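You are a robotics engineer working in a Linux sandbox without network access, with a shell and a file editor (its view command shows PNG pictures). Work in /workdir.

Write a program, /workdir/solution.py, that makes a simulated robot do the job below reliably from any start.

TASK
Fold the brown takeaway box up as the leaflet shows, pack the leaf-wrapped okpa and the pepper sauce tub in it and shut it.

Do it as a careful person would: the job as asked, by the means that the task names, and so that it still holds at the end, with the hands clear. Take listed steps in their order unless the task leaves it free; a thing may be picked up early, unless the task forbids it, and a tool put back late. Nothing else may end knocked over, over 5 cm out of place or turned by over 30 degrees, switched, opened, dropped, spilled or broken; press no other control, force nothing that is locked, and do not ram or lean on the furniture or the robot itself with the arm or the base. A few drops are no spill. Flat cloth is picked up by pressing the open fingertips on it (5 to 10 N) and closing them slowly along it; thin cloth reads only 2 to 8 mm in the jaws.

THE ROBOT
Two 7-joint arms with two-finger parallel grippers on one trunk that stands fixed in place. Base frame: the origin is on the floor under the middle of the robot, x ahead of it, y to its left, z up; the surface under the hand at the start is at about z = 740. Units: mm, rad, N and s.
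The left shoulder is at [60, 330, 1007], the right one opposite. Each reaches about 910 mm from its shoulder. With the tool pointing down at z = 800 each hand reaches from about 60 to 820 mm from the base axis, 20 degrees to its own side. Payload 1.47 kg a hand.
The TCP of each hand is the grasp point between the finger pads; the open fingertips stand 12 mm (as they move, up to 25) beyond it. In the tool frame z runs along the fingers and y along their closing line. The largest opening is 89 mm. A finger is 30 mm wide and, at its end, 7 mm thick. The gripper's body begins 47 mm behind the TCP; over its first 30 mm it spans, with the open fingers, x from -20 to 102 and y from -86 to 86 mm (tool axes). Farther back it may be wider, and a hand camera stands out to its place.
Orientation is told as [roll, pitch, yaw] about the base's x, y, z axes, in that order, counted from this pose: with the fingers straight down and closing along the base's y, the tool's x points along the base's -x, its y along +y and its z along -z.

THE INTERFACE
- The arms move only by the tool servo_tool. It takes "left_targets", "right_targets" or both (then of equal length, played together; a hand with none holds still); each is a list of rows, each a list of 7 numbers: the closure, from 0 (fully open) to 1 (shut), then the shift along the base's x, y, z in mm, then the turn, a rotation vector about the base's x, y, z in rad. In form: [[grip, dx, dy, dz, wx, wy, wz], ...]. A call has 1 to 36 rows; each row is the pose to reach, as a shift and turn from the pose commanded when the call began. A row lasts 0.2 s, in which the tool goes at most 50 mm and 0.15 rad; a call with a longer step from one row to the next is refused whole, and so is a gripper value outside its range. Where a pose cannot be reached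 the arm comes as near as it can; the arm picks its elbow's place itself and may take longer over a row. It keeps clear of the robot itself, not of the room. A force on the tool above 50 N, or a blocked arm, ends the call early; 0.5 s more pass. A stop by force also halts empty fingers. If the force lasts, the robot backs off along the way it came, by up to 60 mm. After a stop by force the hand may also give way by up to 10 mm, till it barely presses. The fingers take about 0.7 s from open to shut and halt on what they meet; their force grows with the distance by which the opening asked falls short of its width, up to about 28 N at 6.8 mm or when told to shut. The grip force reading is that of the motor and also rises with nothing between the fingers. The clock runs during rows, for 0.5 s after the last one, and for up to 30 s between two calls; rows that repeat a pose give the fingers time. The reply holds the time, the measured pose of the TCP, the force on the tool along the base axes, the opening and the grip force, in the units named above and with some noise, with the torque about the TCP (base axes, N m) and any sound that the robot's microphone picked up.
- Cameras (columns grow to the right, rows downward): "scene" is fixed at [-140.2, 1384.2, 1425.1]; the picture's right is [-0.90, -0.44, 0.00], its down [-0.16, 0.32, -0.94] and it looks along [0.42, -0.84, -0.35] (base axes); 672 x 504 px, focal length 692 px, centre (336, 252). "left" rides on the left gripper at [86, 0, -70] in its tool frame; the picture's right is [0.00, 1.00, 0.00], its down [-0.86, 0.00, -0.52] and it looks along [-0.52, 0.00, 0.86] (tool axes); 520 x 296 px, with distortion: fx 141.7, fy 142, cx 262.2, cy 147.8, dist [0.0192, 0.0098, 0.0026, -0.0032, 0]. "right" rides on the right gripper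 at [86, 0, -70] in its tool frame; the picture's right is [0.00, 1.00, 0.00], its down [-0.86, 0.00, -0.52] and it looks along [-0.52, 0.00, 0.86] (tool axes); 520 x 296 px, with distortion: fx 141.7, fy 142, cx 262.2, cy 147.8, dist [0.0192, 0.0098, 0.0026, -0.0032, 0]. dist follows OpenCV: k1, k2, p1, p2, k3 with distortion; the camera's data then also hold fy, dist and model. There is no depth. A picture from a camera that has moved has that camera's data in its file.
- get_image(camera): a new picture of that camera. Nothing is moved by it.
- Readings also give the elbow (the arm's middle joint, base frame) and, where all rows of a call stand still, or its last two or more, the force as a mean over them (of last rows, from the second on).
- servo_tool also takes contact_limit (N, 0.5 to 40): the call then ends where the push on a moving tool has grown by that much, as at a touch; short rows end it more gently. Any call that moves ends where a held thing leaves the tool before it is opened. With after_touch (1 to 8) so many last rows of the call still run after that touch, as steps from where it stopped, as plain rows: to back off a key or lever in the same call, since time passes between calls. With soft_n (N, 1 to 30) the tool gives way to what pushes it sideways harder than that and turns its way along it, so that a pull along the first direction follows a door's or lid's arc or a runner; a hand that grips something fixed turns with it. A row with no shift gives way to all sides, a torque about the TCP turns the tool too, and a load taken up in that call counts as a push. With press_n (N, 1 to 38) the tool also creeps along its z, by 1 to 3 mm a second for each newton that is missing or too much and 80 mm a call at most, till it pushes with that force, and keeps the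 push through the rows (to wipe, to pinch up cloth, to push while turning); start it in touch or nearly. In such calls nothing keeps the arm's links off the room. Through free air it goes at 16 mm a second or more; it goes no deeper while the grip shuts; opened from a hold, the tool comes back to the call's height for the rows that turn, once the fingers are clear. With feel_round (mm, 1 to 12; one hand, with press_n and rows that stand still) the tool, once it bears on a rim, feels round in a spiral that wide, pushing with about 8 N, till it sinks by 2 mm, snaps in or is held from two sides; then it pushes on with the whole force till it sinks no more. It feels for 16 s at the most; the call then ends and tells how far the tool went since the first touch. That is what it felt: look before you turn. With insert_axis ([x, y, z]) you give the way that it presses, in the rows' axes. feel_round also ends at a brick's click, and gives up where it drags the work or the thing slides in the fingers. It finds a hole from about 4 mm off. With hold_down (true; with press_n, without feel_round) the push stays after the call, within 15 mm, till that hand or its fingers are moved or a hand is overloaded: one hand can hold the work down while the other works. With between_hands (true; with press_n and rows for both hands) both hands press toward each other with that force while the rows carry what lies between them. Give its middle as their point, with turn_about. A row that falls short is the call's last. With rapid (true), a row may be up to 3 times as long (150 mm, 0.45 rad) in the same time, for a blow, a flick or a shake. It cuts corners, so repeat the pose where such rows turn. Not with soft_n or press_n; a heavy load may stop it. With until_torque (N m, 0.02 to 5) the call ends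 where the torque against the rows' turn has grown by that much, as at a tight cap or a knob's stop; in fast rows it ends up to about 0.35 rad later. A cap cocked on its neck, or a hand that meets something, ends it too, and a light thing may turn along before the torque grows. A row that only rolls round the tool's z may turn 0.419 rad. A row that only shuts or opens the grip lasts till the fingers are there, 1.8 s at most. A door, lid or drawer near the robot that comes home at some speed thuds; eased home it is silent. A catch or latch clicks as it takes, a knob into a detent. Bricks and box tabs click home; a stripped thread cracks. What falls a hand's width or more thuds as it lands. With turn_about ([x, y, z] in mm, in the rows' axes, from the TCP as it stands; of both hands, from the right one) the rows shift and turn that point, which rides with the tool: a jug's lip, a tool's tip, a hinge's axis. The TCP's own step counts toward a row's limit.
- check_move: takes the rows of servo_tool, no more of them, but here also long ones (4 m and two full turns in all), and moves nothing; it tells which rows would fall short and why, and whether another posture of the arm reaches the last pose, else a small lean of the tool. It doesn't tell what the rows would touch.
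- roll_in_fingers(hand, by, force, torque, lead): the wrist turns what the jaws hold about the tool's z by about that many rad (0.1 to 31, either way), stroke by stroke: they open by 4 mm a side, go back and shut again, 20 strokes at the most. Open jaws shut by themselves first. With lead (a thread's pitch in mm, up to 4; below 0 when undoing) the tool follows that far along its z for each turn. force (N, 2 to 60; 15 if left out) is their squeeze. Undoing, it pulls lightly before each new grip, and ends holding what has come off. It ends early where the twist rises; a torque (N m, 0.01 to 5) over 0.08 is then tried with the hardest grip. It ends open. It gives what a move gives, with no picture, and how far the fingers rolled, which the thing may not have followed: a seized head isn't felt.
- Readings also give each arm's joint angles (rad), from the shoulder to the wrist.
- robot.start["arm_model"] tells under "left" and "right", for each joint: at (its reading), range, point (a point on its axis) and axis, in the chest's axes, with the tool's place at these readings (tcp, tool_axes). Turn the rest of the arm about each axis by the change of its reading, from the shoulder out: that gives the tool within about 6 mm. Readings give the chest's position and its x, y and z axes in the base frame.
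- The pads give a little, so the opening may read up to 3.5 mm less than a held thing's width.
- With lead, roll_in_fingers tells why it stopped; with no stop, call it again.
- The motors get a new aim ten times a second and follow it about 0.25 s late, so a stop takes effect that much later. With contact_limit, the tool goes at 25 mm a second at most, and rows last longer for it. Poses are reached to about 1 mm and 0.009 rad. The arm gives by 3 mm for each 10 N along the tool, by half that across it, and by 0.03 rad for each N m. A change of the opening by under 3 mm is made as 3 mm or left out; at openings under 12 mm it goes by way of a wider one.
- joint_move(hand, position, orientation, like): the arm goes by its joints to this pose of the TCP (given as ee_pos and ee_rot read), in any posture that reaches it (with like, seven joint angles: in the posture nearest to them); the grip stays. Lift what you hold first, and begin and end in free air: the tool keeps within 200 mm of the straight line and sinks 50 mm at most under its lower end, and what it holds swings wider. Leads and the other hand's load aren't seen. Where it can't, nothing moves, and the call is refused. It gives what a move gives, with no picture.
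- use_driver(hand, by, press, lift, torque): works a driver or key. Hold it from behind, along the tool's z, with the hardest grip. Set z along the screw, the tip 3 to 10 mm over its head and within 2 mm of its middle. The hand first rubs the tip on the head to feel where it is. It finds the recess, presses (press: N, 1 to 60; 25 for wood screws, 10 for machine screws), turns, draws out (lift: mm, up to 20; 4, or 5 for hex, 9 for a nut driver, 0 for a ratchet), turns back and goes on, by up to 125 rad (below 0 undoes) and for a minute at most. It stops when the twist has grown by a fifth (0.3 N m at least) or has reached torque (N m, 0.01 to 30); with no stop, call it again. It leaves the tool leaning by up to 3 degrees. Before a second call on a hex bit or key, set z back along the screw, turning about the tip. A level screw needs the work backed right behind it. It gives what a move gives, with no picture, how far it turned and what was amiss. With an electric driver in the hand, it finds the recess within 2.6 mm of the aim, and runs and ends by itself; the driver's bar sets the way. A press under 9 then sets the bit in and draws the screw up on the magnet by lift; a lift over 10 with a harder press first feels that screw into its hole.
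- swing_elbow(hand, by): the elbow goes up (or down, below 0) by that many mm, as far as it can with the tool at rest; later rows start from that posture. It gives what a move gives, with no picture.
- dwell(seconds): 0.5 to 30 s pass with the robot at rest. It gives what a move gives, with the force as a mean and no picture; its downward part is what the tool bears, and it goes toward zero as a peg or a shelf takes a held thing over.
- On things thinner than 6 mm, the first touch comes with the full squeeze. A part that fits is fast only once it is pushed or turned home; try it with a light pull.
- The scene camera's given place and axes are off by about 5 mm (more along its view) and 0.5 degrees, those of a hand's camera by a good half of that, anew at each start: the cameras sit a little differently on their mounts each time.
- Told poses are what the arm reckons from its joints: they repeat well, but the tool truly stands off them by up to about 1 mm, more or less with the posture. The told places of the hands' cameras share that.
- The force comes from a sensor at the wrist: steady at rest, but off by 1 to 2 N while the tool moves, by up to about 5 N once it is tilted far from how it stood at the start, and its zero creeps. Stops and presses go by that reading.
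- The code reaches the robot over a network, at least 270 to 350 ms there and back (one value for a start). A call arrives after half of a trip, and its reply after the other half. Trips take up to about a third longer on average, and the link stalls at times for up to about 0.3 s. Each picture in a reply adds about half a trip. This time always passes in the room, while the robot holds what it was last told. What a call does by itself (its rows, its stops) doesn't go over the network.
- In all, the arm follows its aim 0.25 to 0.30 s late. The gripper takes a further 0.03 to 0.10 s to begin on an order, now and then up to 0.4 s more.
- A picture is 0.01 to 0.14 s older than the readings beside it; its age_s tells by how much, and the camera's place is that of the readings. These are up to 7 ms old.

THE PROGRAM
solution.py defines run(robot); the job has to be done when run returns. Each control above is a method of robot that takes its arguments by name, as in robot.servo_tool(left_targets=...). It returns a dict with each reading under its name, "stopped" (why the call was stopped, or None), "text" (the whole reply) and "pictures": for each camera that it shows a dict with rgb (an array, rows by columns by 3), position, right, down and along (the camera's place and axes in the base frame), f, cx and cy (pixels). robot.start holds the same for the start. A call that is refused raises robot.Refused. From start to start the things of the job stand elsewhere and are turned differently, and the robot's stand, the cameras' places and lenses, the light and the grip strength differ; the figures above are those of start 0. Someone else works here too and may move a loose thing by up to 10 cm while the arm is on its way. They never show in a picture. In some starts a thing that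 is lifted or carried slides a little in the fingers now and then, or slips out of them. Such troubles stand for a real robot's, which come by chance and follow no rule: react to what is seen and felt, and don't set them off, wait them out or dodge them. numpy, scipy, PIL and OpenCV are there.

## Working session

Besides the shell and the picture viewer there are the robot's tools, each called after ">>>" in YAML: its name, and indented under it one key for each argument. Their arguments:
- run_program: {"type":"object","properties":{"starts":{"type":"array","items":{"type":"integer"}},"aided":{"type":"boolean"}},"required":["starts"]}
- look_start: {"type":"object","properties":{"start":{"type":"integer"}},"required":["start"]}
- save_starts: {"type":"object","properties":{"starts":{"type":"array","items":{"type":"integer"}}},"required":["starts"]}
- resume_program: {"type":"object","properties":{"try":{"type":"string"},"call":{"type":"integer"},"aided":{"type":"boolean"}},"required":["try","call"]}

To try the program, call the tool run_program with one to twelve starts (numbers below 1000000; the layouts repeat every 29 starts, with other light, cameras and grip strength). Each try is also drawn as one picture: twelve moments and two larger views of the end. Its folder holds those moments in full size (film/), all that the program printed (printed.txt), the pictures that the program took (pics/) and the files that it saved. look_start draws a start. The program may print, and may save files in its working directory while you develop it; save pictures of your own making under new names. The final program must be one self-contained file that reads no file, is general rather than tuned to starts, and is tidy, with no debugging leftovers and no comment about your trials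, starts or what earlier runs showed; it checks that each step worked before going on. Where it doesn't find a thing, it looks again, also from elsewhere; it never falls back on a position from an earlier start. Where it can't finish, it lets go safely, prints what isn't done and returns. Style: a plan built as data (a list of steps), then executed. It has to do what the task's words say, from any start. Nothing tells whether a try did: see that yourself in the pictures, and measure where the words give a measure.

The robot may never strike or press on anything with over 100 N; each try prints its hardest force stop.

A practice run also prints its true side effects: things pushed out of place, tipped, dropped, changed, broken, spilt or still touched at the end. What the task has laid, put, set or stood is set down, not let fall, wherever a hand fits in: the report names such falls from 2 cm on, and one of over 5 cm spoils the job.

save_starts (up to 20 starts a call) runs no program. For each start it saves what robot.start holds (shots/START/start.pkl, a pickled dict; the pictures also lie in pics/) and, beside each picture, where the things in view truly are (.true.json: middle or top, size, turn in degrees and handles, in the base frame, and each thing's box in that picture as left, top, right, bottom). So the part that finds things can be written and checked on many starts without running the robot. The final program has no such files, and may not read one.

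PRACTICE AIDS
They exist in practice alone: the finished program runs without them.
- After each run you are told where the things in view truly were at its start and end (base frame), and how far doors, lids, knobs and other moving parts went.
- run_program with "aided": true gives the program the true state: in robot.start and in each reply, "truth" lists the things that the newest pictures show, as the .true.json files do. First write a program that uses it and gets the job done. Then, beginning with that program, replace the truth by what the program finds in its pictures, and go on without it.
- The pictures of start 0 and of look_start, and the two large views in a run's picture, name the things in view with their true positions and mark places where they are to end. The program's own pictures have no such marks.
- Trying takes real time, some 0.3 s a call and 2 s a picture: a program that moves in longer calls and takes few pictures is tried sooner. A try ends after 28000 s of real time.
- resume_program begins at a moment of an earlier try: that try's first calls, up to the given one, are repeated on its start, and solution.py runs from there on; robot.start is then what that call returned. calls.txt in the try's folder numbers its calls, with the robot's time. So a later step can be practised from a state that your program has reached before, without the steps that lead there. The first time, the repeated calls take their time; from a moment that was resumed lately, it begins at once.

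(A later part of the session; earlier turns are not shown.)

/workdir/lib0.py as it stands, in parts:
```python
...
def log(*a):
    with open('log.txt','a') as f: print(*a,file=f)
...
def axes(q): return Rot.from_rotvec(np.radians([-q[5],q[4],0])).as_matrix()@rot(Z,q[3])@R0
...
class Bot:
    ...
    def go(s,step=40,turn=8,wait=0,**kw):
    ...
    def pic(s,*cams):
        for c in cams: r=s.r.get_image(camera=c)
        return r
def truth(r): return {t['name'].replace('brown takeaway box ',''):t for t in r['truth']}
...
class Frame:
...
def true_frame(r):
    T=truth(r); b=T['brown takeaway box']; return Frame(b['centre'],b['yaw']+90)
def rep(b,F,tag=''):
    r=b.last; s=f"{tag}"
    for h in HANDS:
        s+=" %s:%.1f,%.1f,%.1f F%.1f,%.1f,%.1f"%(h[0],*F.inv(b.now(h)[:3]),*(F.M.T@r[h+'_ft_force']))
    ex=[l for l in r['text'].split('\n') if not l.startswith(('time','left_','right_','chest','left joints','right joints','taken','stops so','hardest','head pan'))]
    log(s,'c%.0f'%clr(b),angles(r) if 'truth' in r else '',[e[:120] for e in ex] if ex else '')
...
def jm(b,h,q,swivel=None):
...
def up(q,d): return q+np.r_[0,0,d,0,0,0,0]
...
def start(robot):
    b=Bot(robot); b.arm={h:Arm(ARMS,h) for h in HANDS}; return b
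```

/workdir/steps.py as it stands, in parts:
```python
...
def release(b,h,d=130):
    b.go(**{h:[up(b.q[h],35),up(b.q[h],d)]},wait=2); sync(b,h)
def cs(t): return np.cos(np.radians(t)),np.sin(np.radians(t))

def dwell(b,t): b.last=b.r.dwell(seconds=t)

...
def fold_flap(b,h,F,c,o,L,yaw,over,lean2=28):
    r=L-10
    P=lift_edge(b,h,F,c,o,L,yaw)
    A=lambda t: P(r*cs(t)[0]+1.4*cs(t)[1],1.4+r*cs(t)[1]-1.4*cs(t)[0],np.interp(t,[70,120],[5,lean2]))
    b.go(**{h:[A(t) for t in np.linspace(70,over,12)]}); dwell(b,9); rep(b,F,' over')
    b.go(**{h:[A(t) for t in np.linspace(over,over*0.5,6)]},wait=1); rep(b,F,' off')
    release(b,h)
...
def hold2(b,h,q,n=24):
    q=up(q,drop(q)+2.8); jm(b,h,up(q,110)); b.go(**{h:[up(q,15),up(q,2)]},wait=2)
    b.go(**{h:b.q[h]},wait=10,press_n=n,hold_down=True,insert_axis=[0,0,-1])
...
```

```bash
cd /workdir; cat runs/041_start20/printed.txt | head; sed -n '165,226p' runs/041_start20/calls.txt | awk '{printf "%s:%s:%s ", $1,$2,substr($4,1,5)}'; echo; sed -n '/^def run/,$p' runs/040_start20/solution.py; wc -l runs/040_start20/calls.txt; cat runs/040_start20/log.txt | cut -c1-150 | sed -E 's/ (LBE|RBE|LFE|RFE|LS|RS|FW|IW|WT)=(8[4-9]|9[0-5])//g'
```

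```text
165:419.5:servo 166:421.5:servo 167:423.1:servo 168:424.6:servo 169:426.1:servo 170:431.4:servo 171:433.6:servo 172:435.5:servo 173:438.4:servo 174:441.6:servo 175:451.6:dwell 176:453.9:servo 177:455.9:servo 178:458.0:servo 179:459.3:joint 180:461.4:servo 181:464.5:servo 182:467.5:joint 183:469.4:servo 184:471.3:servo 185:472.8:servo 186:474.3:servo 187:479.6:servo 188:481.9:servo 189:483.7:servo 190:486.6:servo 191:490.0:servo 192:499.9:dwell 193:502.2:servo 194:504.2:servo 195:506.4:servo 196:508.4:servo 197:510.3:joint 198:512.3:servo 199:515.5:servo 200:518.3:joint 201:520.4:servo 202:522.3:servo 203:524.2:servo 204:529.6:servo 205:531.9:servo 206:534.0:servo 207:536.9:servo 208:540.5:servo 209:550.4:dwell 210:552.9:servo 211:555.0:servo 212:557.1:servo 213:558.8:servo 214:560.8:joint 215:562.9:servo 216:564.6:servo 217:567.5:servo 218:569.7:joint 219:571.8:servo 220:574.2:servo 221:576.6:servo 222:583.1:servo 223:591.9:dwell 224:594.6:servo 225:596.3:servo 226:598.4:servo 
def run(robot):
    b=start(robot); F=true_frame(b.last); rep(b,F,'start')
    q=b.q['right'].copy(); q[6]=30; b.go(right=q,wait=3); b.go(right=[up(q,60),F(-73,-150,170,yaw=-90,lean=(0,-20))])
    jm(b,'right',Frame((380,-120),0)(0,0,220,yaw=-90))
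    F=true_frame(b.last); pinch_side(b,'left',F)
    b.go(left=[wall_grip(F,1,20,0),wall_grip(Frame((450,200),45),1,20,0),wall_grip(Frame((450,110),85),1,17,0)],step=15,turn=4,wait=2); unpinch(b,'left')
    F=true_frame(b.last); rep(b,F,'moved')
    jm(b,'left',F(380,0,150,yaw=90,gap=44))
    hold2(b,'right',F(165,0,0,yaw=-90,lean=(-25,0)),30); F=true_frame(b.last); rep(b,F,'hold')
    fold_flap(b,'left',F,(269.7,0),(1,0),42.3,90,128); release(b,'right',130); F=true_frame(b.last); rep(b,F,'flap')
    hold2(b,'right',F(200,55,0,yaw=-90,lean=(-30,5)),30); F=true_frame(b.last); rep(b,F,'hold')
    fold_flap(b,'left',F,(205,-87),(0,-1),43,180,120); release(b,'right',130); F=true_frame(b.last); rep(b,F,'rwing')
    b.go(left=F(260,150,170,yaw=180))
    hold2(b,'right',F(200,-45,0,yaw=-90,lean=(-30,-5)),30); F=true_frame(b.last); rep(b,F,'hold')
    fold_flap(b,'left',F,(205,87),(0,1),43,180,120); release(b,'right',130); F=true_frame(b.last); rep(b,F,'lwing')
    b.go(left=F(260,150,170,yaw=180))
    pinch_front(b,'right',F); F=true_frame(b.last); rep(b,F,'pinch'); crease_back(b,F,20)
188 runs/040_start20/calls.txt
start l:45.3,182.3,185.4 F-0.0,0.6,0.0 r:-73.5,-0.3,33.4 F-0.7,0.1,-0.3 c187 box=492,231,741,-84,t0 
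pinch l:0.6,92.9,18.2 F0.0,0.3,2.4 r:-147.9,-337.1,219.9 F-1.0,0.1,0.0 c303 box=492,232,744,-84,t1 
moved l:-2.6,96.7,138.6 F0.5,-0.1,0.0 r:-236.8,47.3,219.9 F0.2,0.5,-0.3 c86 box=448,112,742,-5,t0 
hold l:375.3,3.1,150.3 F0.4,-0.3,0.2 r:166.3,-0.2,3.1 F-10.7,6.0,29.7 c158 box=451,116,742,-5,t0 
 down-0.2 l:295.5,0.4,2.7 F0.1,-0.6,1.9 r:166.9,-0.5,3.1 F-8.9,5.2,29.2 c56 box=451,117,742,-5,t0 
 up l:282.1,0.1,24.9 F9.2,0.5,1.3 r:167.0,-0.7,3.1 F-9.1,5.1,29.3 c40 LF=33 box=451,117,742,-5,t0 
 out l:300.8,-0.6,24.1 F0.4,0.0,0.1 r:167.1,-0.8,3.1 F-8.7,5.0,28.9 c57 LF=11 box=451,117,742,-5,t0 
 back l:291.1,0.9,3.3 F0.7,-0.3,0.1 r:167.1,-0.8,3.1 F-8.0,4.8,28.5 c51 LF=11 box=451,117,742,-5,t0 
 arc52 l:274.7,0.7,26.9 F7.9,1.5,3.7 r:167.2,-0.8,3.1 F-8.0,4.4,28.4 c31 LF=50 box=451,117,742,-5,t0 
 over l:232.7,0.4,39.1 F2.5,-1.3,2.2 r:167.4,-1.0,3.1 F-8.0,4.5,28.4 c18 LF=126 box=451,117,742,-5,t0 
 off l:263.2,0.9,31.9 F0.3,-0.2,-0.1 r:167.4,-1.0,3.1 F-8.2,4.8,29.8 c20 LF=74 box=451,117,742,-5,t0 
flap l:264.4,-1.2,161.2 F0.3,0.0,0.0 r:161.8,1.9,106.9 F0.2,0.5,-0.1 c27 LF=74 box=450,115,742,-5,t0 
hold l:259.7,1.0,161.8 F0.1,-0.2,0.0 r:201.2,54.2,4.3 F-12.6,4.8,31.0 c67 LF=74 box=452,119,742,-5,t0 
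 down-0.5 l:204.8,-113.9,2.4 F1.2,0.3,3.6 r:202.0,53.9,4.4 F-10.6,4.2,30.1 c97 LF=74 box=452,120,742,-5,t0 
 up l:205.2,-94.2,24.0 F0.2,-0.4,0.2 r:202.5,54.1,4.4 F-9.6,4.2,29.6 c76 LF=74 RLW=6 box=452,120,742,-5,t0 
 out l:205.3,-118.3,23.9 F0.4,-0.6,0.5 r:202.5,54.2,4.1 F-9.5,4.2,29.6 c99 LF=74 RLW=6 box=452,120,742,-5,t0 
```

```bash
cd /workdir
cat >> steps.py <<'E'
def vee_front(b,F):
    def V(u,w,lean,gap):
        c,s=cs(lean); return F(u-gap/2*c,0,w-gap/2*s,yaw=-90,lean=(-lean,0),gap=gap)
    b.go(right=[V(-71,100,35,14),V(-71,55,35,14)],wait=3); b.go(right=V(-70,47,35,14),step=3,wait=2); return V
def chain(bw,l,s,off=0):
    """point at s along the lid, off towards its inner face"""
    a,c=np.array(cs(bw)),np.array(cs(bw+l)); return np.array([76.6,1.5])+49.9*a+s*c+off*np.array([-c[1],c[0]])
def crease_back(b,F,sig=0):
    def W(bw,gap,off=15):
        u,w=chain(bw,0,88,0); p=np.array([u,87,w]); n=np.array([-cs(bw)[1],0,cs(bw)[0]]); d=n*cs(sig)[0]+Y*cs(sig)[1]
        q=F(*(p+d*off),yaw=180,lean=(30-bw,sig),gap=gap); return q
    jm(b,'left',W(0,30,100)); b.go(left=W(0,30),wait=1); b.go(left=W(0,0),wait=4); rep(b,F,'wing')
    b.go(left=[W(t,0) for t in np.linspace(0,65,14)],step=10,turn=4,wait=1); rep(b,F,f'bw')
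    dwell(b,3); b.go(left=[W(t,0) for t in (60,50,40)],step=10,turn=4,wait=1); b.go(left=W(38,30),wait=3); b.go(left=[W(38,30,100),up(W(38,30,100),60)]); rep(b,F,'off')
def lid_push(F,bw,l,lean,gap=0,s=72,off=-2,yaw=90):
    """front fingertip's pad edge on the lid's outer face"""
    u,w=chain(bw,l,s,off); c,n=cs(lean); return F(u+gap/2*c,0,w-gap/2*n,yaw=yaw,lean=(lean,0),gap=gap)
def lid_vee(F,l,s=72,off=-2,back=(78.5,40),yaw=90):
    a=chain(90,l,s,off); d=np.array(back)-a; m=a+d/2
    return F(m[0],0,m[1],yaw=yaw,lean=(-np.degrees(np.arctan2(d[1],d[0])),0),gap=np.hypot(*d))
def flap_pt(l,phi,r,off=1.5):
    d=np.array(cs(90+l+phi)); return chain(90,l,143.2)+r*d+off*np.array([d[1],-d[0]])
E
cat > e.py <<'E'
def item(b,name):
    b.last={**b.last,'truth':b.r.get_image(camera='right')['truth']}; t=truth(b.last)[name]; return t
def run(robot):
    b=start(robot); F=true_frame(b.last); rep(b,F,'start')
    fold_flap(b,'left',F,(205,-87),(0,-1),43,180,162); release(b,'right',130); F=true_frame(b.last); rep(b,F,'rwing')
    b.go(left=F(260,150,170,yaw=180))
    hold2(b,'right',F(200,-45,0,yaw=-90,lean=(-30,-5)),30); F=true_frame(b.last); rep(b,F,'hold')
    fold_flap(b,'left',F,(205,87),(0,1),43,180,162); release(b,'right',130); F=true_frame(b.last); rep(b,F,'lwing')
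    b.go(left=F(260,150,170,yaw=180))
    vee_front(b,F); F=true_frame(b.last); rep(b,F,'vee'); crease_back(b,F,0)
    F=true_frame(b.last)
    jm(b,'left',F(330,0,200,yaw=90,lean=(50,0))); b.go(left=[F(310,0,70,yaw=90,lean=(65,0)),F(270,0,35,yaw=90,lean=(68,0)),lid_push(F,22,0,68,0,115,-6)],step=15); rep(b,F,'under')
    way=[lid_push(F,bw,l,lean,gap,s,-4) for bw,l,lean,s,gap in [(35,3,62,100,0),(50,5,55,85,0),(65,6,50,72,0),(80,8,45,72,0),(88,15,40,72,0),(90,25,40,72,0)]]
    b.go(left=way,step=10,turn=4,wait=1); dwell(b,9); rep(b,F,'up')
    b.go(left=way[-2:0:-1]+[F(260,0,110,yaw=90,lean=(55,0)),F(330,0,200,yaw=90,lean=(50,0))],step=15); rep(b,F,'off')
    b.go(right=[up(b.q['right'],30),F(-100,0,170,yaw=-90,gap=80)]); rep(b,F,'free')
    G=Frame((367,-87),-25); b.go(right=G(0,0,150,yaw=0,gap=80),wait=2); t=item(b,'leaf-wrapped okpa'); log(t)
    b.go(right=G(0,0,14,yaw=0,gap=80),wait=2)
    for g in (62,59,56,53,50,47,44):
        r=b.go(right=G(0,0,14,yaw=0,gap=g),wait=4); log(g,r['right_finger_gap'],r['right_finger_force'],r['right_ft_force'])
        if r['right_finger_gap']-g>1.2: break
    b.pic('right')
E
./B
```

```text
(no output)
```

>>> resume_program:
  try: "041_start20"
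  call: 181
  aided: true

```text
start 20: the program ran to its end; ended at 643 s after 61 calls; force stops 0; side effects: okpa parcel is still touched; picture: runs/043_start20/film.png
truly, at the start (base frame, mm): brown takeaway box middle [411.0, 222.0, 741.0], turned -59.0 degrees; leaf-wrapped okpa middle [367.0, -87.0, 765.0], turned -25.0 degrees; brown takeaway box inside top [412.0, 223.0, 743.0], turned -59.0 degrees; pepper sauce tub middle [326.0, -164.0, 764.0], turned -28.0 degrees; serving board middle [347.0, -124.0, 744.0], turned -28.0 degrees; brown takeaway box right front ear middle [383.0, 69.0, 741.0], turned to -0.0 degrees (shut 90.0, open 0.0); box leaflet middle [703.0, -167.0, 873.0], turned -86.0 degrees; brown takeaway box right side middle [471.0, 122.0, 741.0], turned to 0.0 degrees (shut 90.0, open 0.0); brown takeaway box front wall middle [323.0, 170.0, 741.0], turned to -0.0 degrees (shut 90.0, open 0.0); brown takeaway box back wall middle [498.0, 275.0, 741.0], turned to -0.0 degrees (shut 90.0, open 0.0); brown takeaway box left side middle [350.0, 322.0, 741.0], turned to 0.0 degrees (shut 90.0, open 0.0); brown takeaway box wall top middle [299.0, 155.0, 741.0], turned to -0.0 degrees (shut 90.0, open 0.0); brown takeaway box left front ear middle [263.0, 269.0, 741.0], turned to -0.0 degrees (shut 90.0, open 0.0); brown takeaway box left back ear middle [437.0, 374.0, 741.0], turned to 0.0 degrees (shut 90.0, open 0.0); brown takeaway box inner wall middle [275.0, 140.0, 741.0], turned to -0.0 degrees (shut 90.0, open 0.0); brown takeaway box right back ear middle [557.0, 175.0, 741.0], turned to 0.0 degrees (shut 90.0, open 0.0)
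truly, at the end (base frame, mm): brown takeaway box middle [455.0, 107.0, 741.0], turned -4.0 degrees; leaf-wrapped okpa middle [367.0, -87.0, 765.0], turned -25.0 degrees; brown takeaway box inside top [455.0, 109.0, 743.0], turned -4.0 degrees; pepper sauce tub middle [326.0, -164.0, 764.0], turned -28.0 degrees; serving board middle [347.0, -124.0, 744.0], turned -28.0 degrees; brown takeaway box front wall middle [449.0, 30.0, 767.0], turned to 89.4 degrees (shut 90.0, open 0.0); brown takeaway box wall top middle [449.0, 33.0, 792.0], turned to 85.8 degrees (shut 90.0, open 0.0); brown takeaway box inner wall middle [450.0, 37.0, 767.0], turned to 93.4 degrees (shut 90.0, open 0.0); brown takeaway box lid flap middle [468.0, 299.0, 903.0], turned to 73.7 degrees (shut 90.0, open 0.0); brown takeaway box right front ear middle [512.0, 29.0, 767.0], turned to 89.6 degrees (shut 90.0, open 0.0); brown takeaway box left side middle [363.0, 113.0, 767.0], turned to 89.0 degrees (shut 90.0, open 0.0); brown takeaway box lid middle [466.0, 266.0, 830.0], turned to 8.9 degrees (shut 90.0, open 0.0); brown takeaway box left lid wing middle [378.0, 259.0, 845.0], turned to 89.9 degrees (shut 90.0, open 0.0); brown takeaway box right lid wing middle [550.0, 247.0, 845.0], turned to 95.2 degrees (shut 90.0, open 0.0); brown takeaway box right side middle [546.0, 100.0, 767.0], turned to 89.0 degrees (shut 90.0, open 0.0); brown takeaway box left back ear middle [396.0, 185.0, 767.0], turned to 89.1 degrees (shut 90.0, open 0.0)
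truly, parts that move: brown takeaway box right front ear turns from 90 (shut) to 0 (open) degrees: -0 at the start, -0 to 90.9 on the way, 89.6 at the end; brown takeaway box right side turns from 90 (shut) to 0 (open) degrees: 0 at the start, 0 to 89.1 on the way, 89 at the end; brown takeaway box front wall turns from 90 (shut) to 0 (open) degrees: -0 at the start, -0 to 90.5 on the way, 89.4 at the end; brown takeaway box back wall turns from 90 (shut) to 0 (open) degrees: -0 at the start, -0.4 to 90.5 on the way, 41.9 at the end; brown takeaway box left side turns from 90 (shut) to 0 (open) degrees: 0 at the start, 0 to 89.1 on the way, 89 at the end; brown takeaway box wall top turns from 90 (shut) to 0 (open) degrees: -0 at the start, -0 to 86.6 on the way, 85.8 at the end; brown takeaway box left front ear turns from 90 (shut) to 0 (open) degrees: -0 at the start, -0 to -0 on the way, -0 at the end; brown takeaway box left back ear turns from 90 (shut) to 0 (open) degrees: 0 at the start, 0 to 90.1 on the way, 89.1 at the end
```

```bash
cd /workdir; cat > M <<'E'
./L | sed -E 's/ (LBE|RBE|LFE|RFE|LS|RS|FW|IW|WT)=(8[3-9]|9[0-6])//g' | cut -c1-250
E
./M
```

```text
/workdir/runs/043_start20/
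start l:259.7,1.2,161.8 F0.1,-0.2,0.0 r:201.3,54.1,4.2 F-12.6,4.8,31.0 c67 LF=74 box=452,119,742,-5,t0 
 down-0.7 l:204.6,-113.5,2.6 F-0.2,0.5,3.0 r:202.0,54.0,4.2 F-10.5,4.1,30.0 c98 LF=74 box=452,120,742,-5,t0 
 up l:205.1,-86.1,24.6 F0.1,-0.3,0.3 r:202.4,54.1,4.2 F-9.8,4.2,29.7 c68 LF=74 RLW=4 box=452,120,742,-5,t0 
 out l:204.9,-109.6,24.0 F0.3,-0.3,0.3 r:202.6,54.2,4.1 F-9.5,4.2,29.6 c91 LF=74 RLW=4 box=452,120,742,-5,t0 
pass 1 lost
 back l:205.0,-109.1,3.4 F0.3,-0.4,-0.1 r:202.6,54.2,4.1 F-9.7,4.3,29.8 c93 LF=74 RLW=4 box=452,120,742,-5,t0 
 arc52 l:205.5,-94.8,30.7 F1.8,-8.9,3.2 r:202.8,54.3,4.1 F-8.7,4.0,29.3 c74 LF=74 RLW=47 box=452,121,742,-5,t0 
 over l:205.5,-38.2,25.1 F0.9,-0.8,3.4 r:203.1,54.2,4.1 F-7.9,3.5,29.1 c47 LF=74 RLW=160 box=452,121,742,-5,t0 
 off l:205.2,-71.8,37.6 F0.4,-0.1,0.1 r:203.2,54.0,4.2 F-7.7,3.3,29.1 c57 LF=74 RLW=95 box=452,121,742,-5,t0 
rwing l:207.3,-73.1,166.9 F0.3,-0.5,0.0 r:197.7,55.9,106.4 F0.3,0.2,0.0 c66 LF=74 RLW=95 box=451,117,742,-5,t0 
hold l:253.4,153.3,170.8 F0.3,-0.3,-0.1 r:200.1,-45.2,3.8 F-10.1,7.6,30.1 c140 LF=74 RLW=95 box=456,123,742,-5,t0 
 down0.0 l:204.6,112.9,2.8 F0.8,-0.4,1.6 r:200.7,-45.7,3.8 F-7.6,7.2,29.3 c28 LF=74 RLW=95 box=456,123,742,-5,t0 
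 up l:205.1,90.2,24.4 F0.6,0.4,0.1 r:201.7,-48.7,3.7 F-4.1,2.8,29.4 c23 LLW=5 LF=74 RLW=95 box=460,124,742,-5,t0 
 out l:204.6,113.7,25.2 F0.3,-0.1,-0.1 r:201.8,-48.8,3.7 F-4.0,2.9,29.4 c30 LLW=5 LF=74 RLW=95 box=460,124,742,-5,t0 
pass 1 lost
 back l:205.8,109.4,3.4 F0.1,-0.2,0.2 r:201.8,-48.8,3.7 F-4.0,3.1,29.2 c27 LLW=5 LF=74 RLW=95 box=460,124,742,-5,t0 
 arc52 l:205.5,94.3,22.5 F1.6,11.1,1.7 r:202.0,-49.7,3.6 F-2.3,1.6,28.5 c22 LLW=33 LF=74 RLW=95 box=460,124,742,-5,t0 
 over l:205.1,36.1,24.6 F-0.2,1.2,3.3 r:202.1,-49.9,3.5 F-1.9,0.7,29.1 c20 LLW=158 LF=74 RLW=95 box=461,124,742,-5,t0 
 off l:205.6,72.2,37.3 F0.1,-0.4,-0.2 r:202.1,-49.9,3.5 F-2.2,0.6,29.3 c22 LLW=94 LF=74 RLW=95 box=461,124,742,-5,t0 
lwing l:211.2,69.3,166.8 F0.1,0.0,-0.3 r:196.7,-43.4,100.6 F0.6,0.4,0.0 c30 LLW=94 LF=74 RLW=95 box=456,119,742,-4,t0 
vee l:261.4,149.0,169.5 F0.3,-0.4,-0.1 r:-73.7,-0.5,47.7 F-1.2,2.6,8.7 c344 LLW=94 LF=74 box=456,118,741,-4,t0 
wing l:214.4,86.7,16.1 F-0.7,-0.5,0.6 r:-73.2,-0.5,44.9 F2.2,0.2,3.7 c275 LLW=90 LF=74 RLW=95 box=455,118,742,-4,t0 
bw l:122.8,87.5,132.3 F2.4,0.9,-0.5 r:-75.6,-0.8,43.5 F-1.9,-1.0,1.4 c120 BW=57 LLW=90 L=7 LF=74 RLW=95 box=455,115,743,-4,t1 
off l:123.9,87.0,225.0 F-0.3,-0.7,-0.6 r:-74.7,-0.2,43.8 F0.7,0.3,1.9 c206 BW=21 LLW=90 LF=74 box=455,115,741,-4,t0 
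under l:232.4,-0.6,57.0 F0.6,0.0,0.5 r:-71.6,-1.0,43.7 F1.1,-0.0,1.4 c288 BW=25 LLW=90 LF=74 RLW=95 box=455,116,742,-4,t0 
up l:50.5,-0.7,118.4 F2.1,-0.1,1.3 r:-72.0,-1.1,43.5 F-1.2,0.2,0.9 c108 BW=90 LLW=90 L=22 LF=74 RLW=95 box=455,117,745,-4,t2 
off l:330.8,0.1,199.7 F0.2,-0.2,0.0 r:-71.7,-1.1,43.6 F0.3,0.1,1.6 c359 BW=45 L=9 LF=74 box=455,115,741,-4,t0 
free l:330.3,-0.1,199.6 F0.3,-0.2,0.2 r:-100.6,-0.8,169.6 F0.6,-0.2,-0.4 c338 BW=42 L=9 LF=74 box=455,107,741,-4,t0 
{'name': 'leaf-wrapped okpa', 'centre': [367.0, -87.0, 765.0], 'size': [115.0, 53.0, 32.0], 'yaw': -25.0, 'tilt': 1, 'foot_top_z': [748.0, 781.0]}
62 61.6 0.0 [-0.1, 0.4, 0.0]
59 58.8 0.0 [0.0, 0.5, -0.1]
56 55.7 0.1 [0.1, 0.5, 0.1]
53 52.9 0.0 [0.0, 0.5, 0.1]
50 50.7 2.4 [-0.2, 0.7, 0.3]
47 49.3 8.1 [-0.2, 0.6, 0.7]
```

```bash
cd /workdir; cat > e.py <<'E'
def item(b,name):
    b.last={**b.last,'truth':b.r.get_image(camera='right')['truth']}; t=truth(b.last)[name]; return t
def lg(b,t):
    r=b.last; log(t,r['right_finger_gap'],r['right_finger_force'],r['right_ft_force'],r['right_ee_pos'][2])
def run(robot):
    b=start(robot); F=Frame((455,107),86)
    G=Frame((367,-87),-25); b.go(right=G(0,0,14,yaw=0,gap=56),wait=3); b.go(right=G(0,0,14,yaw=0,gap=48.5),wait=4); lg(b,'grip')
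    b.go(right=G(0,0,120,yaw=0,gap=48.5),wait=3); lg(b,'lift')
    b.go(right=[F(30,8,120,yaw=-90,gap=48.5),F(30,8,14,yaw=-90,gap=48.5)],wait=3); lg(b,'over')
    b.go(right=F(30,8,4,yaw=-90,gap=48.5),step=3,contact_limit=2); lg(b,'down'); q=b.q['right'].copy(); q[6]=60
    b.go(right=q,wait=3); b.go(right=up(q,120)); 
    G=Frame((326,-164),-94); b.go(right=[G(0,0,130,gap=80),G(0,0,14,gap=80)],wait=2)
    for g in (59,56,53,50,47,44):
        r=b.go(right=G(0,0,14,yaw=0,gap=g),wait=4); lg(b,g)
        if r['right_finger_gap']-g>1.2: break
    b.go(right=G(0,0,120,gap=g),wait=3); lg(b,'lift')
    b.go(right=[F(-27,-20,120,yaw=-180,gap=g),F(-27,-20,14,yaw=-180,gap=g)],wait=3); lg(b,'over')
    b.go(right=F(-27,-20,4,yaw=-180,gap=g),step=3,contact_limit=2); lg(b,'down'); q=b.q['right'].copy(); q[6]=62
    b.go(right=q,wait=3); b.go(right=[up(q,120),F(-110,0,130,yaw=-180,lean=(-25,0),gap=50)]); F=true_frame(b.last); rep(b,F,'packed')
    R=lambda u,w,lean=25: F(u-15*cs(lean)[0],0,w-15*cs(lean)[1],yaw=-180,lean=(-lean,0),gap=50)
    b.go(right=[R(-90,80),R(-90,42),R(-79,42)],step=15); rep(b,F,'stop')
    way=[lid_push(F,bw,l,lean,gap,s,-4) for bw,l,lean,s,gap in [(40,5,55,100,0),(50,8,55,85,0),(65,10,50,72,0),(80,12,45,72,0),(88,18,40,72,0),(90,30,40,72,30)]]
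    b.go(left=[F(260,0,110,yaw=90,lean=(55,0))]+way,step=10,turn=4,wait=1); rep(b,F,'up')
    b.go(left=lid_push(F,90,45,38,70,72,-4),step=10,turn=4,wait=1); rep(b,F,'45')
    b.go(left=lid_vee(F,58),step=5,turn=4,wait=2); rep(b,F,'vee58')
    b.go(right=[R(-105,50),R(-105,85)],step=15); rep(b,F,'away')
    b.go(left=lid_vee(F,66),step=5,turn=4,wait=2); rep(b,F,'vee66'); b.pic('right')
    T=lambda l,phi,r,d: R(*(flap_pt(l,phi,r)+[d,0]))
    for phi,d in ((74,-4),(85,0),(95,2),(104,4)):
        b.go(right=T(66,phi,22,d),step=3,wait=2); rep(b,F,f'phi{phi}')
    for l in (70,74,77):
        b.go(right=T(l,104,18,4),left=lid_vee(F,l+1),step=3,wait=2); rep(b,F,f'both{l}')
    b.go(right=[R(-85,80),R(-190,130)],step=10,wait=1); rep(b,F,'free')
    for l in (82,86,90,93):
        b.go(left=lid_vee(F,l),step=3,wait=2); rep(b,F,f'vee{l}')
    dwell(b,9); rep(b,F,'dwell'); q=b.q['left'].copy()
    for d in (6,15,60):
        b.go(left=q+np.r_[-axes(q)[:,2]*d,0,0,0,0],step=5,wait=3); rep(b,F,f'up{d}')
    dwell(b,15); b.pic('left'); rep(b,F,'dwell')
E
./B; tail -3 runs/043_start20/calls.txt
```

```text
240 640.2 s servo_tool
241 642.3 s servo_tool
242 642.6 s get_image
```

>>> resume_program:
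  try: "043_start20"
  call: 241
  aided: true

```text
start 20: the program ran to its end; ended at 761 s after 43 calls; force stops 0; side effects: order box lid is still touched; picture: runs/044_start20/film.png
truly, at the start (base frame, mm): brown takeaway box middle [411.0, 222.0, 741.0], turned -59.0 degrees; leaf-wrapped okpa middle [367.0, -87.0, 765.0], turned -25.0 degrees; brown takeaway box inside top [412.0, 223.0, 743.0], turned -59.0 degrees; pepper sauce tub middle [326.0, -164.0, 764.0], turned -28.0 degrees; serving board middle [347.0, -124.0, 744.0], turned -28.0 degrees; brown takeaway box right front ear middle [383.0, 69.0, 741.0], turned to -0.0 degrees (shut 90.0, open 0.0); box leaflet middle [703.0, -167.0, 873.0], turned -86.0 degrees; brown takeaway box right side middle [471.0, 122.0, 741.0], turned to 0.0 degrees (shut 90.0, open 0.0); brown takeaway box front wall middle [323.0, 170.0, 741.0], turned to -0.0 degrees (shut 90.0, open 0.0); brown takeaway box back wall middle [498.0, 275.0, 741.0], turned to -0.0 degrees (shut 90.0, open 0.0); brown takeaway box left side middle [350.0, 322.0, 741.0], turned to 0.0 degrees (shut 90.0, open 0.0); brown takeaway box wall top middle [299.0, 155.0, 741.0], turned to -0.0 degrees (shut 90.0, open 0.0); brown takeaway box left front ear middle [263.0, 269.0, 741.0], turned to -0.0 degrees (shut 90.0, open 0.0); brown takeaway box left back ear middle [437.0, 374.0, 741.0], turned to 0.0 degrees (shut 90.0, open 0.0); brown takeaway box inner wall middle [275.0, 140.0, 741.0], turned to -0.0 degrees (shut 90.0, open 0.0); brown takeaway box right back ear middle [557.0, 175.0, 741.0], turned to 0.0 degrees (shut 90.0, open 0.0)
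truly, at the end (base frame, mm): brown takeaway box middle [444.0, 26.0, 741.0], turned -8.0 degrees; leaf-wrapped okpa middle [440.0, 59.0, 759.0], turned -8.0 degrees; brown takeaway box inside top [444.0, 28.0, 743.0], turned -8.0 degrees; pepper sauce tub middle [461.0, -1.0, 758.0], turned -31.0 degrees; brown takeaway box lid middle [454.0, 97.0, 861.0], turned to 20.4 degrees (shut 90.0, open 0.0); brown takeaway box back wall middle [455.0, 106.0, 766.0], turned to 80.6 degrees (shut 90.0, open 0.0); brown takeaway box wall top middle [434.0, -47.0, 792.0], turned to 85.3 degrees (shut 90.0, open 0.0); brown takeaway box left lid wing middle [365.0, 89.0, 861.0], turned to 89.8 degrees (shut 90.0, open 0.0); brown takeaway box lid flap middle [449.0, 63.0, 935.0], turned to 67.6 degrees (shut 90.0, open 0.0); brown takeaway box right lid wing middle [535.0, 66.0, 861.0], turned to 95.1 degrees (shut 90.0, open 0.0); brown takeaway box left back ear middle [391.0, 108.0, 767.0], turned to 89.2 degrees (shut 90.0, open 0.0); brown takeaway box front wall middle [434.0, -50.0, 767.0], turned to 89.4 degrees (shut 90.0, open 0.0); brown takeaway box right back ear middle [517.0, 91.0, 767.0], turned to 88.9 degrees (shut 90.0, open 0.0); brown takeaway box inner wall middle [434.0, -43.0, 767.0], turned to 93.8 degrees (shut 90.0, open 0.0); serving board middle [342.0, -138.0, 744.0], turned -24.0 degrees; brown takeaway box left side middle [353.0, 39.0, 767.0], turned to 89.0 degrees (shut 90.0, open 0.0)
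truly, parts that move: brown takeaway box right front ear turns from 90 (shut) to 0 (open) degrees: -0 at the start, -0 to 90.9 on the way, 89.6 at the end; brown takeaway box right side turns from 90 (shut) to 0 (open) degrees: 0 at the start, 0 to 89.1 on the way, 89 at the end; brown takeaway box front wall turns from 90 (shut) to 0 (open) degrees: -0 at the start, -0 to 90.5 on the way, 89.4 at the end; brown takeaway box back wall turns from 90 (shut) to 0 (open) degrees: -0 at the start, -0.4 to 90.5 on the way, 80.6 at the end; brown takeaway box left side turns from 90 (shut) to 0 (open) degrees: 0 at the start, 0 to 89.1 on the way, 89 at the end; brown takeaway box wall top turns from 90 (shut) to 0 (open) degrees: -0 at the start, -0 to 86.6 on the way, 85.3 at the end; brown takeaway box left front ear turns from 90 (shut) to 0 (open) degrees: -0 at the start, -0 to -0 on the way, -0 at the end; brown takeaway box left back ear turns from 90 (shut) to 0 (open) degrees: 0 at the start, 0 to 90.1 on the way, 89.2 at the end
```

```bash
cd /workdir; ./M
```

```text
/workdir/runs/044_start20/
grip 50.4 4.5 [0.1, 0.7, -0.2] 776.9
lift 49.6 6.5 [-0.2, 0.9, -1.6] 883.5
over 49.6 6.2 [0.1, 0.8, -1.4] 777.3
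down 49.6 6.4 [0.0, 0.5, 0.0] 772.8
59 58.5 0.0 [0.2, 0.5, -0.1] 775.3
56 55.7 0.1 [0.1, 0.4, 0.0] 775.9
53 52.4 0.1 [0.1, 0.5, 0.0] 777.1
50 52.4 17.8 [-0.1, 0.4, 0.2] 777.3
lift 52.4 16.9 [0.1, 0.7, -0.2] 883.4
over 52.4 17.4 [-0.2, 0.7, -0.2] 777.3
down 52.4 17.7 [0.1, 0.6, 0.3] 771.0
packed l:338.0,0.4,199.5 F0.9,0.2,0.3 r:-110.0,0.2,129.9 F0.4,0.2,-0.1 c382 LLW=90 L=9 LF=74 box=455,107,741,-4,t0 
stop l:338.1,0.3,199.5 F0.5,-0.4,0.3 r:-92.6,-0.3,34.5 F0.6,0.3,0.4 c364 BW=42 L=9 LF=74 box=455,107,741,-4,t0 
up l:56.0,0.4,106.7 F2.1,1.0,1.5 r:-93.1,-0.1,34.8 F-0.7,0.2,0.1 c75 BW=90 LLW=90 L=28 LF=74 RLW=95 box=455,106,741,-4,t0 
45 l:57.7,-1.4,85.1 F2.6,-0.8,4.1 r:-93.3,-0.0,35.1 F-2.6,-0.7,0.0 c60 BW=90 LLW=90 L=32 LF=70 RLW=95 box=455,106,741,-4,t0 
vee58 l:49.6,-1.2,67.8 F3.6,-1.3,4.2 r:-93.4,0.2,35.1 F-2.7,0.2,0.1 c52 BW=90 LLW=90 L=32 LF=67 RLW=95 box=455,106,741,-4,t0 
away l:47.7,0.8,66.0 F2.0,-0.1,1.1 r:-118.9,-0.2,77.9 F0.5,0.6,0.1 c87 BW=90 LLW=90 L=24 LF=66 RLW=95 box=451,69,741,-4,t0 
vee66 l:44.9,0.2,60.9 F1.0,-0.6,0.8 r:-118.6,-0.1,77.9 F0.2,0.1,0.5 c77 BW=90 LLW=90 L=21 LF=66 RLW=95 box=450,49,741,-4,t0 
phi74 l:45.0,0.4,60.8 F1.4,0.2,0.8 r:-87.5,-0.2,87.2 F0.3,-0.1,0.0 c59 BW=90 LLW=90 L=21 LF=66 RLW=95 box=450,49,741,-4,t0 
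phi85 l:45.0,0.4,60.8 F1.3,-0.1,0.6 r:-80.1,-0.4,84.9 F0.2,0.2,0.1 c52 BW=90 LLW=90 L=21 LF=66 RLW=95 box=450,49,741,-4,t0 
phi95 l:44.9,0.4,60.8 F1.2,0.2,0.5 r:-74.5,-0.4,83.3 F0.4,0.3,0.3 c48 BW=90 LLW=90 L=21 LF=66 RLW=95 box=450,49,741,-4,t0 
phi104 l:44.9,0.4,60.8 F1.0,0.2,1.0 r:-69.3,-0.5,82.1 F-0.0,0.1,0.1 c44 BW=90 LLW=90 L=21 LF=66 RLW=95 box=450,48,741,-4,t0 
both70 l:44.5,0.4,59.7 F2.2,-0.7,2.6 r:-70.8,-0.4,75.9 F0.3,0.3,0.3 c39 BW=90 LLW=90 L=24 LF=66 RLW=95 box=450,48,741,-4,t0 
both74 l:43.5,0.1,57.1 F2.4,-0.3,2.1 r:-73.1,-0.3,66.4 F0.5,0.4,0.0 c32 BW=90 LLW=90 L=25 LF=67 RLW=95 box=449,45,741,-4,t0 
both77 l:42.1,0.1,55.9 F3.3,-0.6,3.7 r:-74.0,-0.7,59.1 F0.1,0.3,0.4 c27 BW=90 LLW=90 L=26 LF=68 RLW=95 box=449,45,741,-4,t0 
free l:41.9,0.5,55.3 F2.6,-0.7,2.4 r:-203.6,-0.2,123.2 F0.5,0.1,0.1 c165 BW=90 LLW=90 L=28 LF=68 RLW=95 box=449,44,741,-4,t0 
vee82 l:41.9,0.8,53.0 F2.5,0.1,3.4 r:-203.7,-0.4,123.2 F0.6,0.0,0.0 c164 BW=90 LLW=90 L=27 LF=68 RLW=95 box=447,39,741,-6,t0 
vee86 l:42.0,-0.2,50.9 F2.5,-0.8,3.3 r:-203.6,-0.4,123.2 F0.6,0.0,0.0 c164 BW=90 LLW=90 L=26 LF=68 RLW=95 box=447,39,741,-6,t0 
vee90 l:41.8,0.1,48.0 F2.8,-0.0,3.4 r:-203.6,-0.4,123.2 F0.7,0.0,0.1 c164 BW=90 LLW=90 L=26 LF=68 RLW=95 box=447,39,741,-6,t0 
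vee93 l:42.4,1.1,45.8 F3.0,-0.7,3.2 r:-203.6,-0.4,123.3 F0.3,0.0,0.0 c161 BW=90 LLW=90 L=25 LF=68 RLW=95 box=446,35,741,-6,t0 
dwell l:42.3,1.1,45.8 F2.7,-0.9,2.7 r:-203.6,-0.4,123.3 F0.5,0.1,0.1 c161 BW=90 LLW=90 L=24 LF=68 RLW=95 box=446,34,741,-6,t0 
up6 l:42.3,0.4,50.9 F1.7,-0.5,0.4 r:-203.7,-0.4,123.2 F0.6,0.2,0.0 c158 BW=89 LLW=90 L=18 LF=68 RLW=95 box=444,26,741,-8,t0 
up15 l:43.2,0.3,60.3 F0.7,-0.4,-0.3 r:-203.7,-0.4,123.2 F0.5,0.2,0.1 c155 BW=87 LLW=90 L=19 LF=68 RLW=95 box=444,26,741,-8,t0 
up60 l:48.9,1.1,104.4 F0.7,0.0,0.1 r:-203.7,-0.4,123.2 F0.6,0.2,0.0 c137 BW=81 LLW=90 L=20 LF=68 RLW=95 box=444,26,741,-8,t0 
dwell l:48.9,1.1,104.4 F0.8,-0.4,-0.2 r:-203.7,-0.4,123.2 F0.6,0.3,0.0 c137 BW=81 LLW=90 L=20 LF=68 RLW=95 box=444,26,741,-8,t0 
```

```bash
cd /workdir; python3 - <<'E'
s=open('e.py').read()
i=s.index("    G=Frame((367,-87)"); j=s.index("    R=lambda")
s=s[:i]+"    b.go(right=F(-130,0,140,yaw=-360,lean=(-25,0),gap=50))\n"+s[j:]
s=s.replace("yaw=-180,lean=(-lean,0)","yaw=-360,lean=(-lean,0)")
open('e.py','w').write(s)
E
./B
```

```text
(no output)
```

>>> resume_program:
  try: "044_start20"
  call: 258
  aided: true

```text
start 20: the program ran to its end; ended at 766 s after 27 calls; force stops 0; side effects: none; picture: runs/045_start20/film.png
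truly, at the start (base frame, mm): brown takeaway box middle [411.0, 222.0, 741.0], turned -59.0 degrees; leaf-wrapped okpa middle [367.0, -87.0, 765.0], turned -25.0 degrees; brown takeaway box inside top [412.0, 223.0, 743.0], turned -59.0 degrees; pepper sauce tub middle [326.0, -164.0, 764.0], turned -28.0 degrees; serving board middle [347.0, -124.0, 744.0], turned -28.0 degrees; brown takeaway box right front ear middle [383.0, 69.0, 741.0], turned to -0.0 degrees (shut 90.0, open 0.0); box leaflet middle [703.0, -167.0, 873.0], turned -86.0 degrees; brown takeaway box right side middle [471.0, 122.0, 741.0], turned to 0.0 degrees (shut 90.0, open 0.0); brown takeaway box front wall middle [323.0, 170.0, 741.0], turned to -0.0 degrees (shut 90.0, open 0.0); brown takeaway box back wall middle [498.0, 275.0, 741.0], turned to -0.0 degrees (shut 90.0, open 0.0); brown takeaway box left side middle [350.0, 322.0, 741.0], turned to 0.0 degrees (shut 90.0, open 0.0); brown takeaway box wall top middle [299.0, 155.0, 741.0], turned to -0.0 degrees (shut 90.0, open 0.0); brown takeaway box left front ear middle [263.0, 269.0, 741.0], turned to -0.0 degrees (shut 90.0, open 0.0); brown takeaway box left back ear middle [437.0, 374.0, 741.0], turned to 0.0 degrees (shut 90.0, open 0.0); brown takeaway box inner wall middle [275.0, 140.0, 741.0], turned to -0.0 degrees (shut 90.0, open 0.0); brown takeaway box right back ear middle [557.0, 175.0, 741.0], turned to 0.0 degrees (shut 90.0, open 0.0)
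truly, at the end (base frame, mm): brown takeaway box middle [455.0, 105.0, 741.0], turned -4.0 degrees; brown takeaway box lid middle [456.0, 113.0, 791.0], turned to 92.9 degrees (shut 90.0, open 0.0); brown takeaway box back wall middle [461.0, 183.0, 767.0], turned to 87.5 degrees (shut 90.0, open 0.0); brown takeaway box right back ear middle [524.0, 174.0, 767.0], turned to 89.4 degrees (shut 90.0, open 0.0); brown takeaway box left lid wing middle [369.0, 116.0, 772.0], turned to 89.8 degrees (shut 90.0, open 0.0); brown takeaway box right lid wing middle [541.0, 104.0, 772.0], turned to 94.8 degrees (shut 90.0, open 0.0); brown takeaway box left side middle [364.0, 112.0, 767.0], turned to 89.5 degrees (shut 90.0, open 0.0); brown takeaway box right side middle [547.0, 99.0, 767.0], turned to 89.5 degrees (shut 90.0, open 0.0); brown takeaway box wall top middle [450.0, 32.0, 792.0], turned to 85.7 degrees (shut 90.0, open 0.0); brown takeaway box lid flap middle [451.0, 40.0, 770.0], turned to 86.8 degrees (shut 90.0, open 0.0); brown takeaway box inner wall middle [451.0, 36.0, 767.0], turned to 93.5 degrees (shut 90.0, open 0.0); brown takeaway box front wall middle [450.0, 29.0, 767.0], turned to 89.4 degrees (shut 90.0, open 0.0); serving board middle [347.0, -124.0, 744.0], turned -28.0 degrees; brown takeaway box right front ear middle [513.0, 28.0, 767.0], turned to 89.6 degrees (shut 90.0, open 0.0); box leaflet middle [703.0, -167.0, 873.0], turned -86.0 degrees
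truly, parts that move: brown takeaway box right front ear turns from 90 (shut) to 0 (open) degrees: -0 at the start, -0 to 89.6 on the way, 89.6 at the end; brown takeaway box right side turns from 90 (shut) to 0 (open) degrees: 0 at the start, 0 to 89.5 on the way, 89.5 at the end; brown takeaway box front wall turns from 90 (shut) to 0 (open) degrees: -0 at the start, -0 to 89.5 on the way, 89.4 at the end; brown takeaway box back wall turns from 90 (shut) to 0 (open) degrees: -0 at the start, -0 to 90.5 on the way, 87.5 at the end; brown takeaway box left side turns from 90 (shut) to 0 (open) degrees: 0 at the start, 0 to 89.5 on the way, 89.5 at the end; brown takeaway box wall top turns from 90 (shut) to 0 (open) degrees: -0 at the start, -0 to 85.8 on the way, 85.7 at the end; brown takeaway box left front ear turns from 90 (shut) to 0 (open) degrees: -0 at the start, -0 to -0 on the way, -0 at the end; brown takeaway box left back ear turns from 90 (shut) to 0 (open) degrees: 0 at the start, 0 to 90.1 on the way, 89.4 at the end
```

```bash
cd /workdir; ./M
```

```text
/workdir/runs/045_start20/
stop l:338.1,0.2,199.5 F0.3,-0.3,0.8 r:-93.1,-0.7,35.0 F0.5,0.3,0.3 c392 BW=42 LLW=90 L=9 LF=74 box=455,107,741,-4,t0 
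up l:56.4,0.1,106.7 F1.1,-0.2,1.7 r:-93.2,-0.4,35.3 F-0.8,0.3,0.3 c142 BW=90 LLW=90 L=28 LF=74 RLW=95 box=455,106,741,-4,t0 
45 l:56.7,1.0,83.9 F1.2,-0.2,1.8 r:-93.1,-0.4,35.5 F-0.7,0.4,0.3 c122 BW=90 LLW=90 L=42 LF=74 RLW=95 box=455,106,741,-4,t0 
vee58 l:48.3,0.2,66.2 F1.4,0.7,0.9 r:-93.1,-0.3,35.4 F-0.8,0.3,0.4 c107 BW=90 LLW=90 L=56 LF=74 RLW=95 box=455,106,741,-4,t0 
away l:48.3,-0.0,66.3 F1.3,0.2,1.0 r:-119.1,-0.5,78.3 F-0.1,0.5,0.1 c120 BW=90 LLW=90 L=56 LF=74 RLW=95 box=455,106,741,-4,t0 
vee66 l:45.8,0.4,61.5 F0.7,0.1,1.2 r:-119.1,-0.3,78.1 F0.3,0.3,0.3 c113 BW=90 LLW=90 L=64 LF=74 RLW=95 box=455,105,741,-4,t0 
phi74 l:45.7,0.3,61.5 F0.7,-0.6,0.8 r:-87.6,-0.7,87.3 F0.2,-0.1,0.3 c83 BW=90 LLW=90 L=64 LF=75 RLW=95 box=455,105,741,-4,t0 
phi85 l:45.9,0.2,61.6 F1.9,-0.1,1.2 r:-80.5,-0.4,84.6 F-0.8,0.2,0.5 c76 BW=90 LLW=90 L=64 LF=91 RLW=95 box=455,105,741,-4,t0 
phi95 l:45.9,0.2,61.7 F1.6,0.0,1.6 r:-75.3,-0.6,82.8 F-2.0,0.9,0.4 c71 BW=90 LLW=90 L=64 LF=103 RLW=95 box=455,105,741,-4,t0 
phi104 l:45.9,0.2,62.0 F1.9,0.0,2.2 r:-69.9,-0.4,81.6 F-2.0,-0.0,0.4 c66 BW=88 LLW=90 L=66 LF=110 RLW=95 box=455,105,741,-4,t0 
both70 l:43.8,-0.2,59.9 F1.8,0.4,4.4 r:-71.8,-0.3,75.6 F-1.7,0.2,-0.7 c63 BW=86 LLW=90 L=72 LF=109 RLW=95 box=455,105,741,-4,t0 
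both74 l:43.7,-0.2,57.0 F2.2,0.2,3.5 r:-73.9,-0.6,66.1 F-2.5,-0.4,-0.8 c64 BW=86 LLW=90 L=78 LF=106 RLW=95 box=455,105,741,-4,t0 
both77 l:43.2,-0.1,55.3 F1.7,0.5,3.4 r:-74.4,-0.6,58.9 F-2.6,0.2,-0.4 c64 BW=86 LLW=90 L=80 LF=108 RLW=95 box=455,105,741,-4,t0 
free l:43.3,-0.1,54.9 F1.5,0.6,1.5 r:-204.0,-0.5,122.9 F0.4,0.3,0.1 c183 BW=87 LLW=90 L=80 LF=93 RLW=95 box=455,105,741,-4,t0 
vee82 l:42.9,0.4,52.0 F1.0,-0.2,1.6 r:-203.9,-0.6,122.9 F0.4,0.1,0.1 c177 BW=89 LLW=90 L=82 LF=94 RLW=95 box=455,105,741,-4,t0 
vee86 l:41.9,0.4,49.6 F0.1,-0.1,1.3 r:-203.8,-0.6,122.9 F0.4,0.3,0.2 c172 BW=89 LLW=90 L=86 LF=93 RLW=95 box=455,105,741,-4,t0 
vee90 l:42.2,0.1,47.8 F0.5,-0.2,0.6 r:-204.0,-0.6,122.9 F0.4,0.3,0.2 c169 BW=89 LLW=90 L=90 LF=90 RLW=95 box=455,105,741,-4,t0 
vee93 l:41.7,-0.1,45.5 F-0.6,-0.0,2.8 r:-204.0,-0.6,122.9 F0.5,0.2,0.2 c165 BW=89 LLW=90 L=93 LF=87 RLW=95 box=455,105,741,-4,t0 
dwell l:41.8,-0.2,45.5 F-0.2,0.2,2.8 r:-204.0,-0.6,122.9 F0.6,0.3,0.1 c166 BW=89 LLW=90 L=93 LF=87 RLW=95 box=455,105,741,-4,t0 
up6 l:42.8,0.3,50.7 F0.2,-0.3,-0.2 r:-203.9,-0.6,122.9 F0.4,0.4,0.1 c165 BW=88 LLW=90 L=93 LF=87 RLW=95 box=455,105,741,-4,t0 
up15 l:44.1,0.4,59.4 F0.1,-0.6,-0.2 r:-203.9,-0.6,122.9 F0.6,0.2,0.2 c167 BW=88 LLW=90 L=93 LF=87 RLW=95 box=455,105,741,-4,t0 
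up60 l:49.1,0.4,104.0 F0.3,-0.2,-0.5 r:-203.9,-0.6,122.9 F0.4,0.2,0.3 c175 BW=88 LLW=90 L=93 LF=87 RLW=95 box=455,105,741,-4,t0 
dwell l:49.1,0.3,104.0 F0.1,-0.4,-0.6 r:-203.9,-0.6,122.9 F0.5,0.4,0.3 c175 BW=88 LLW=90 L=93 LF=87 RLW=95 box=455,105,741,-4,t0 
```

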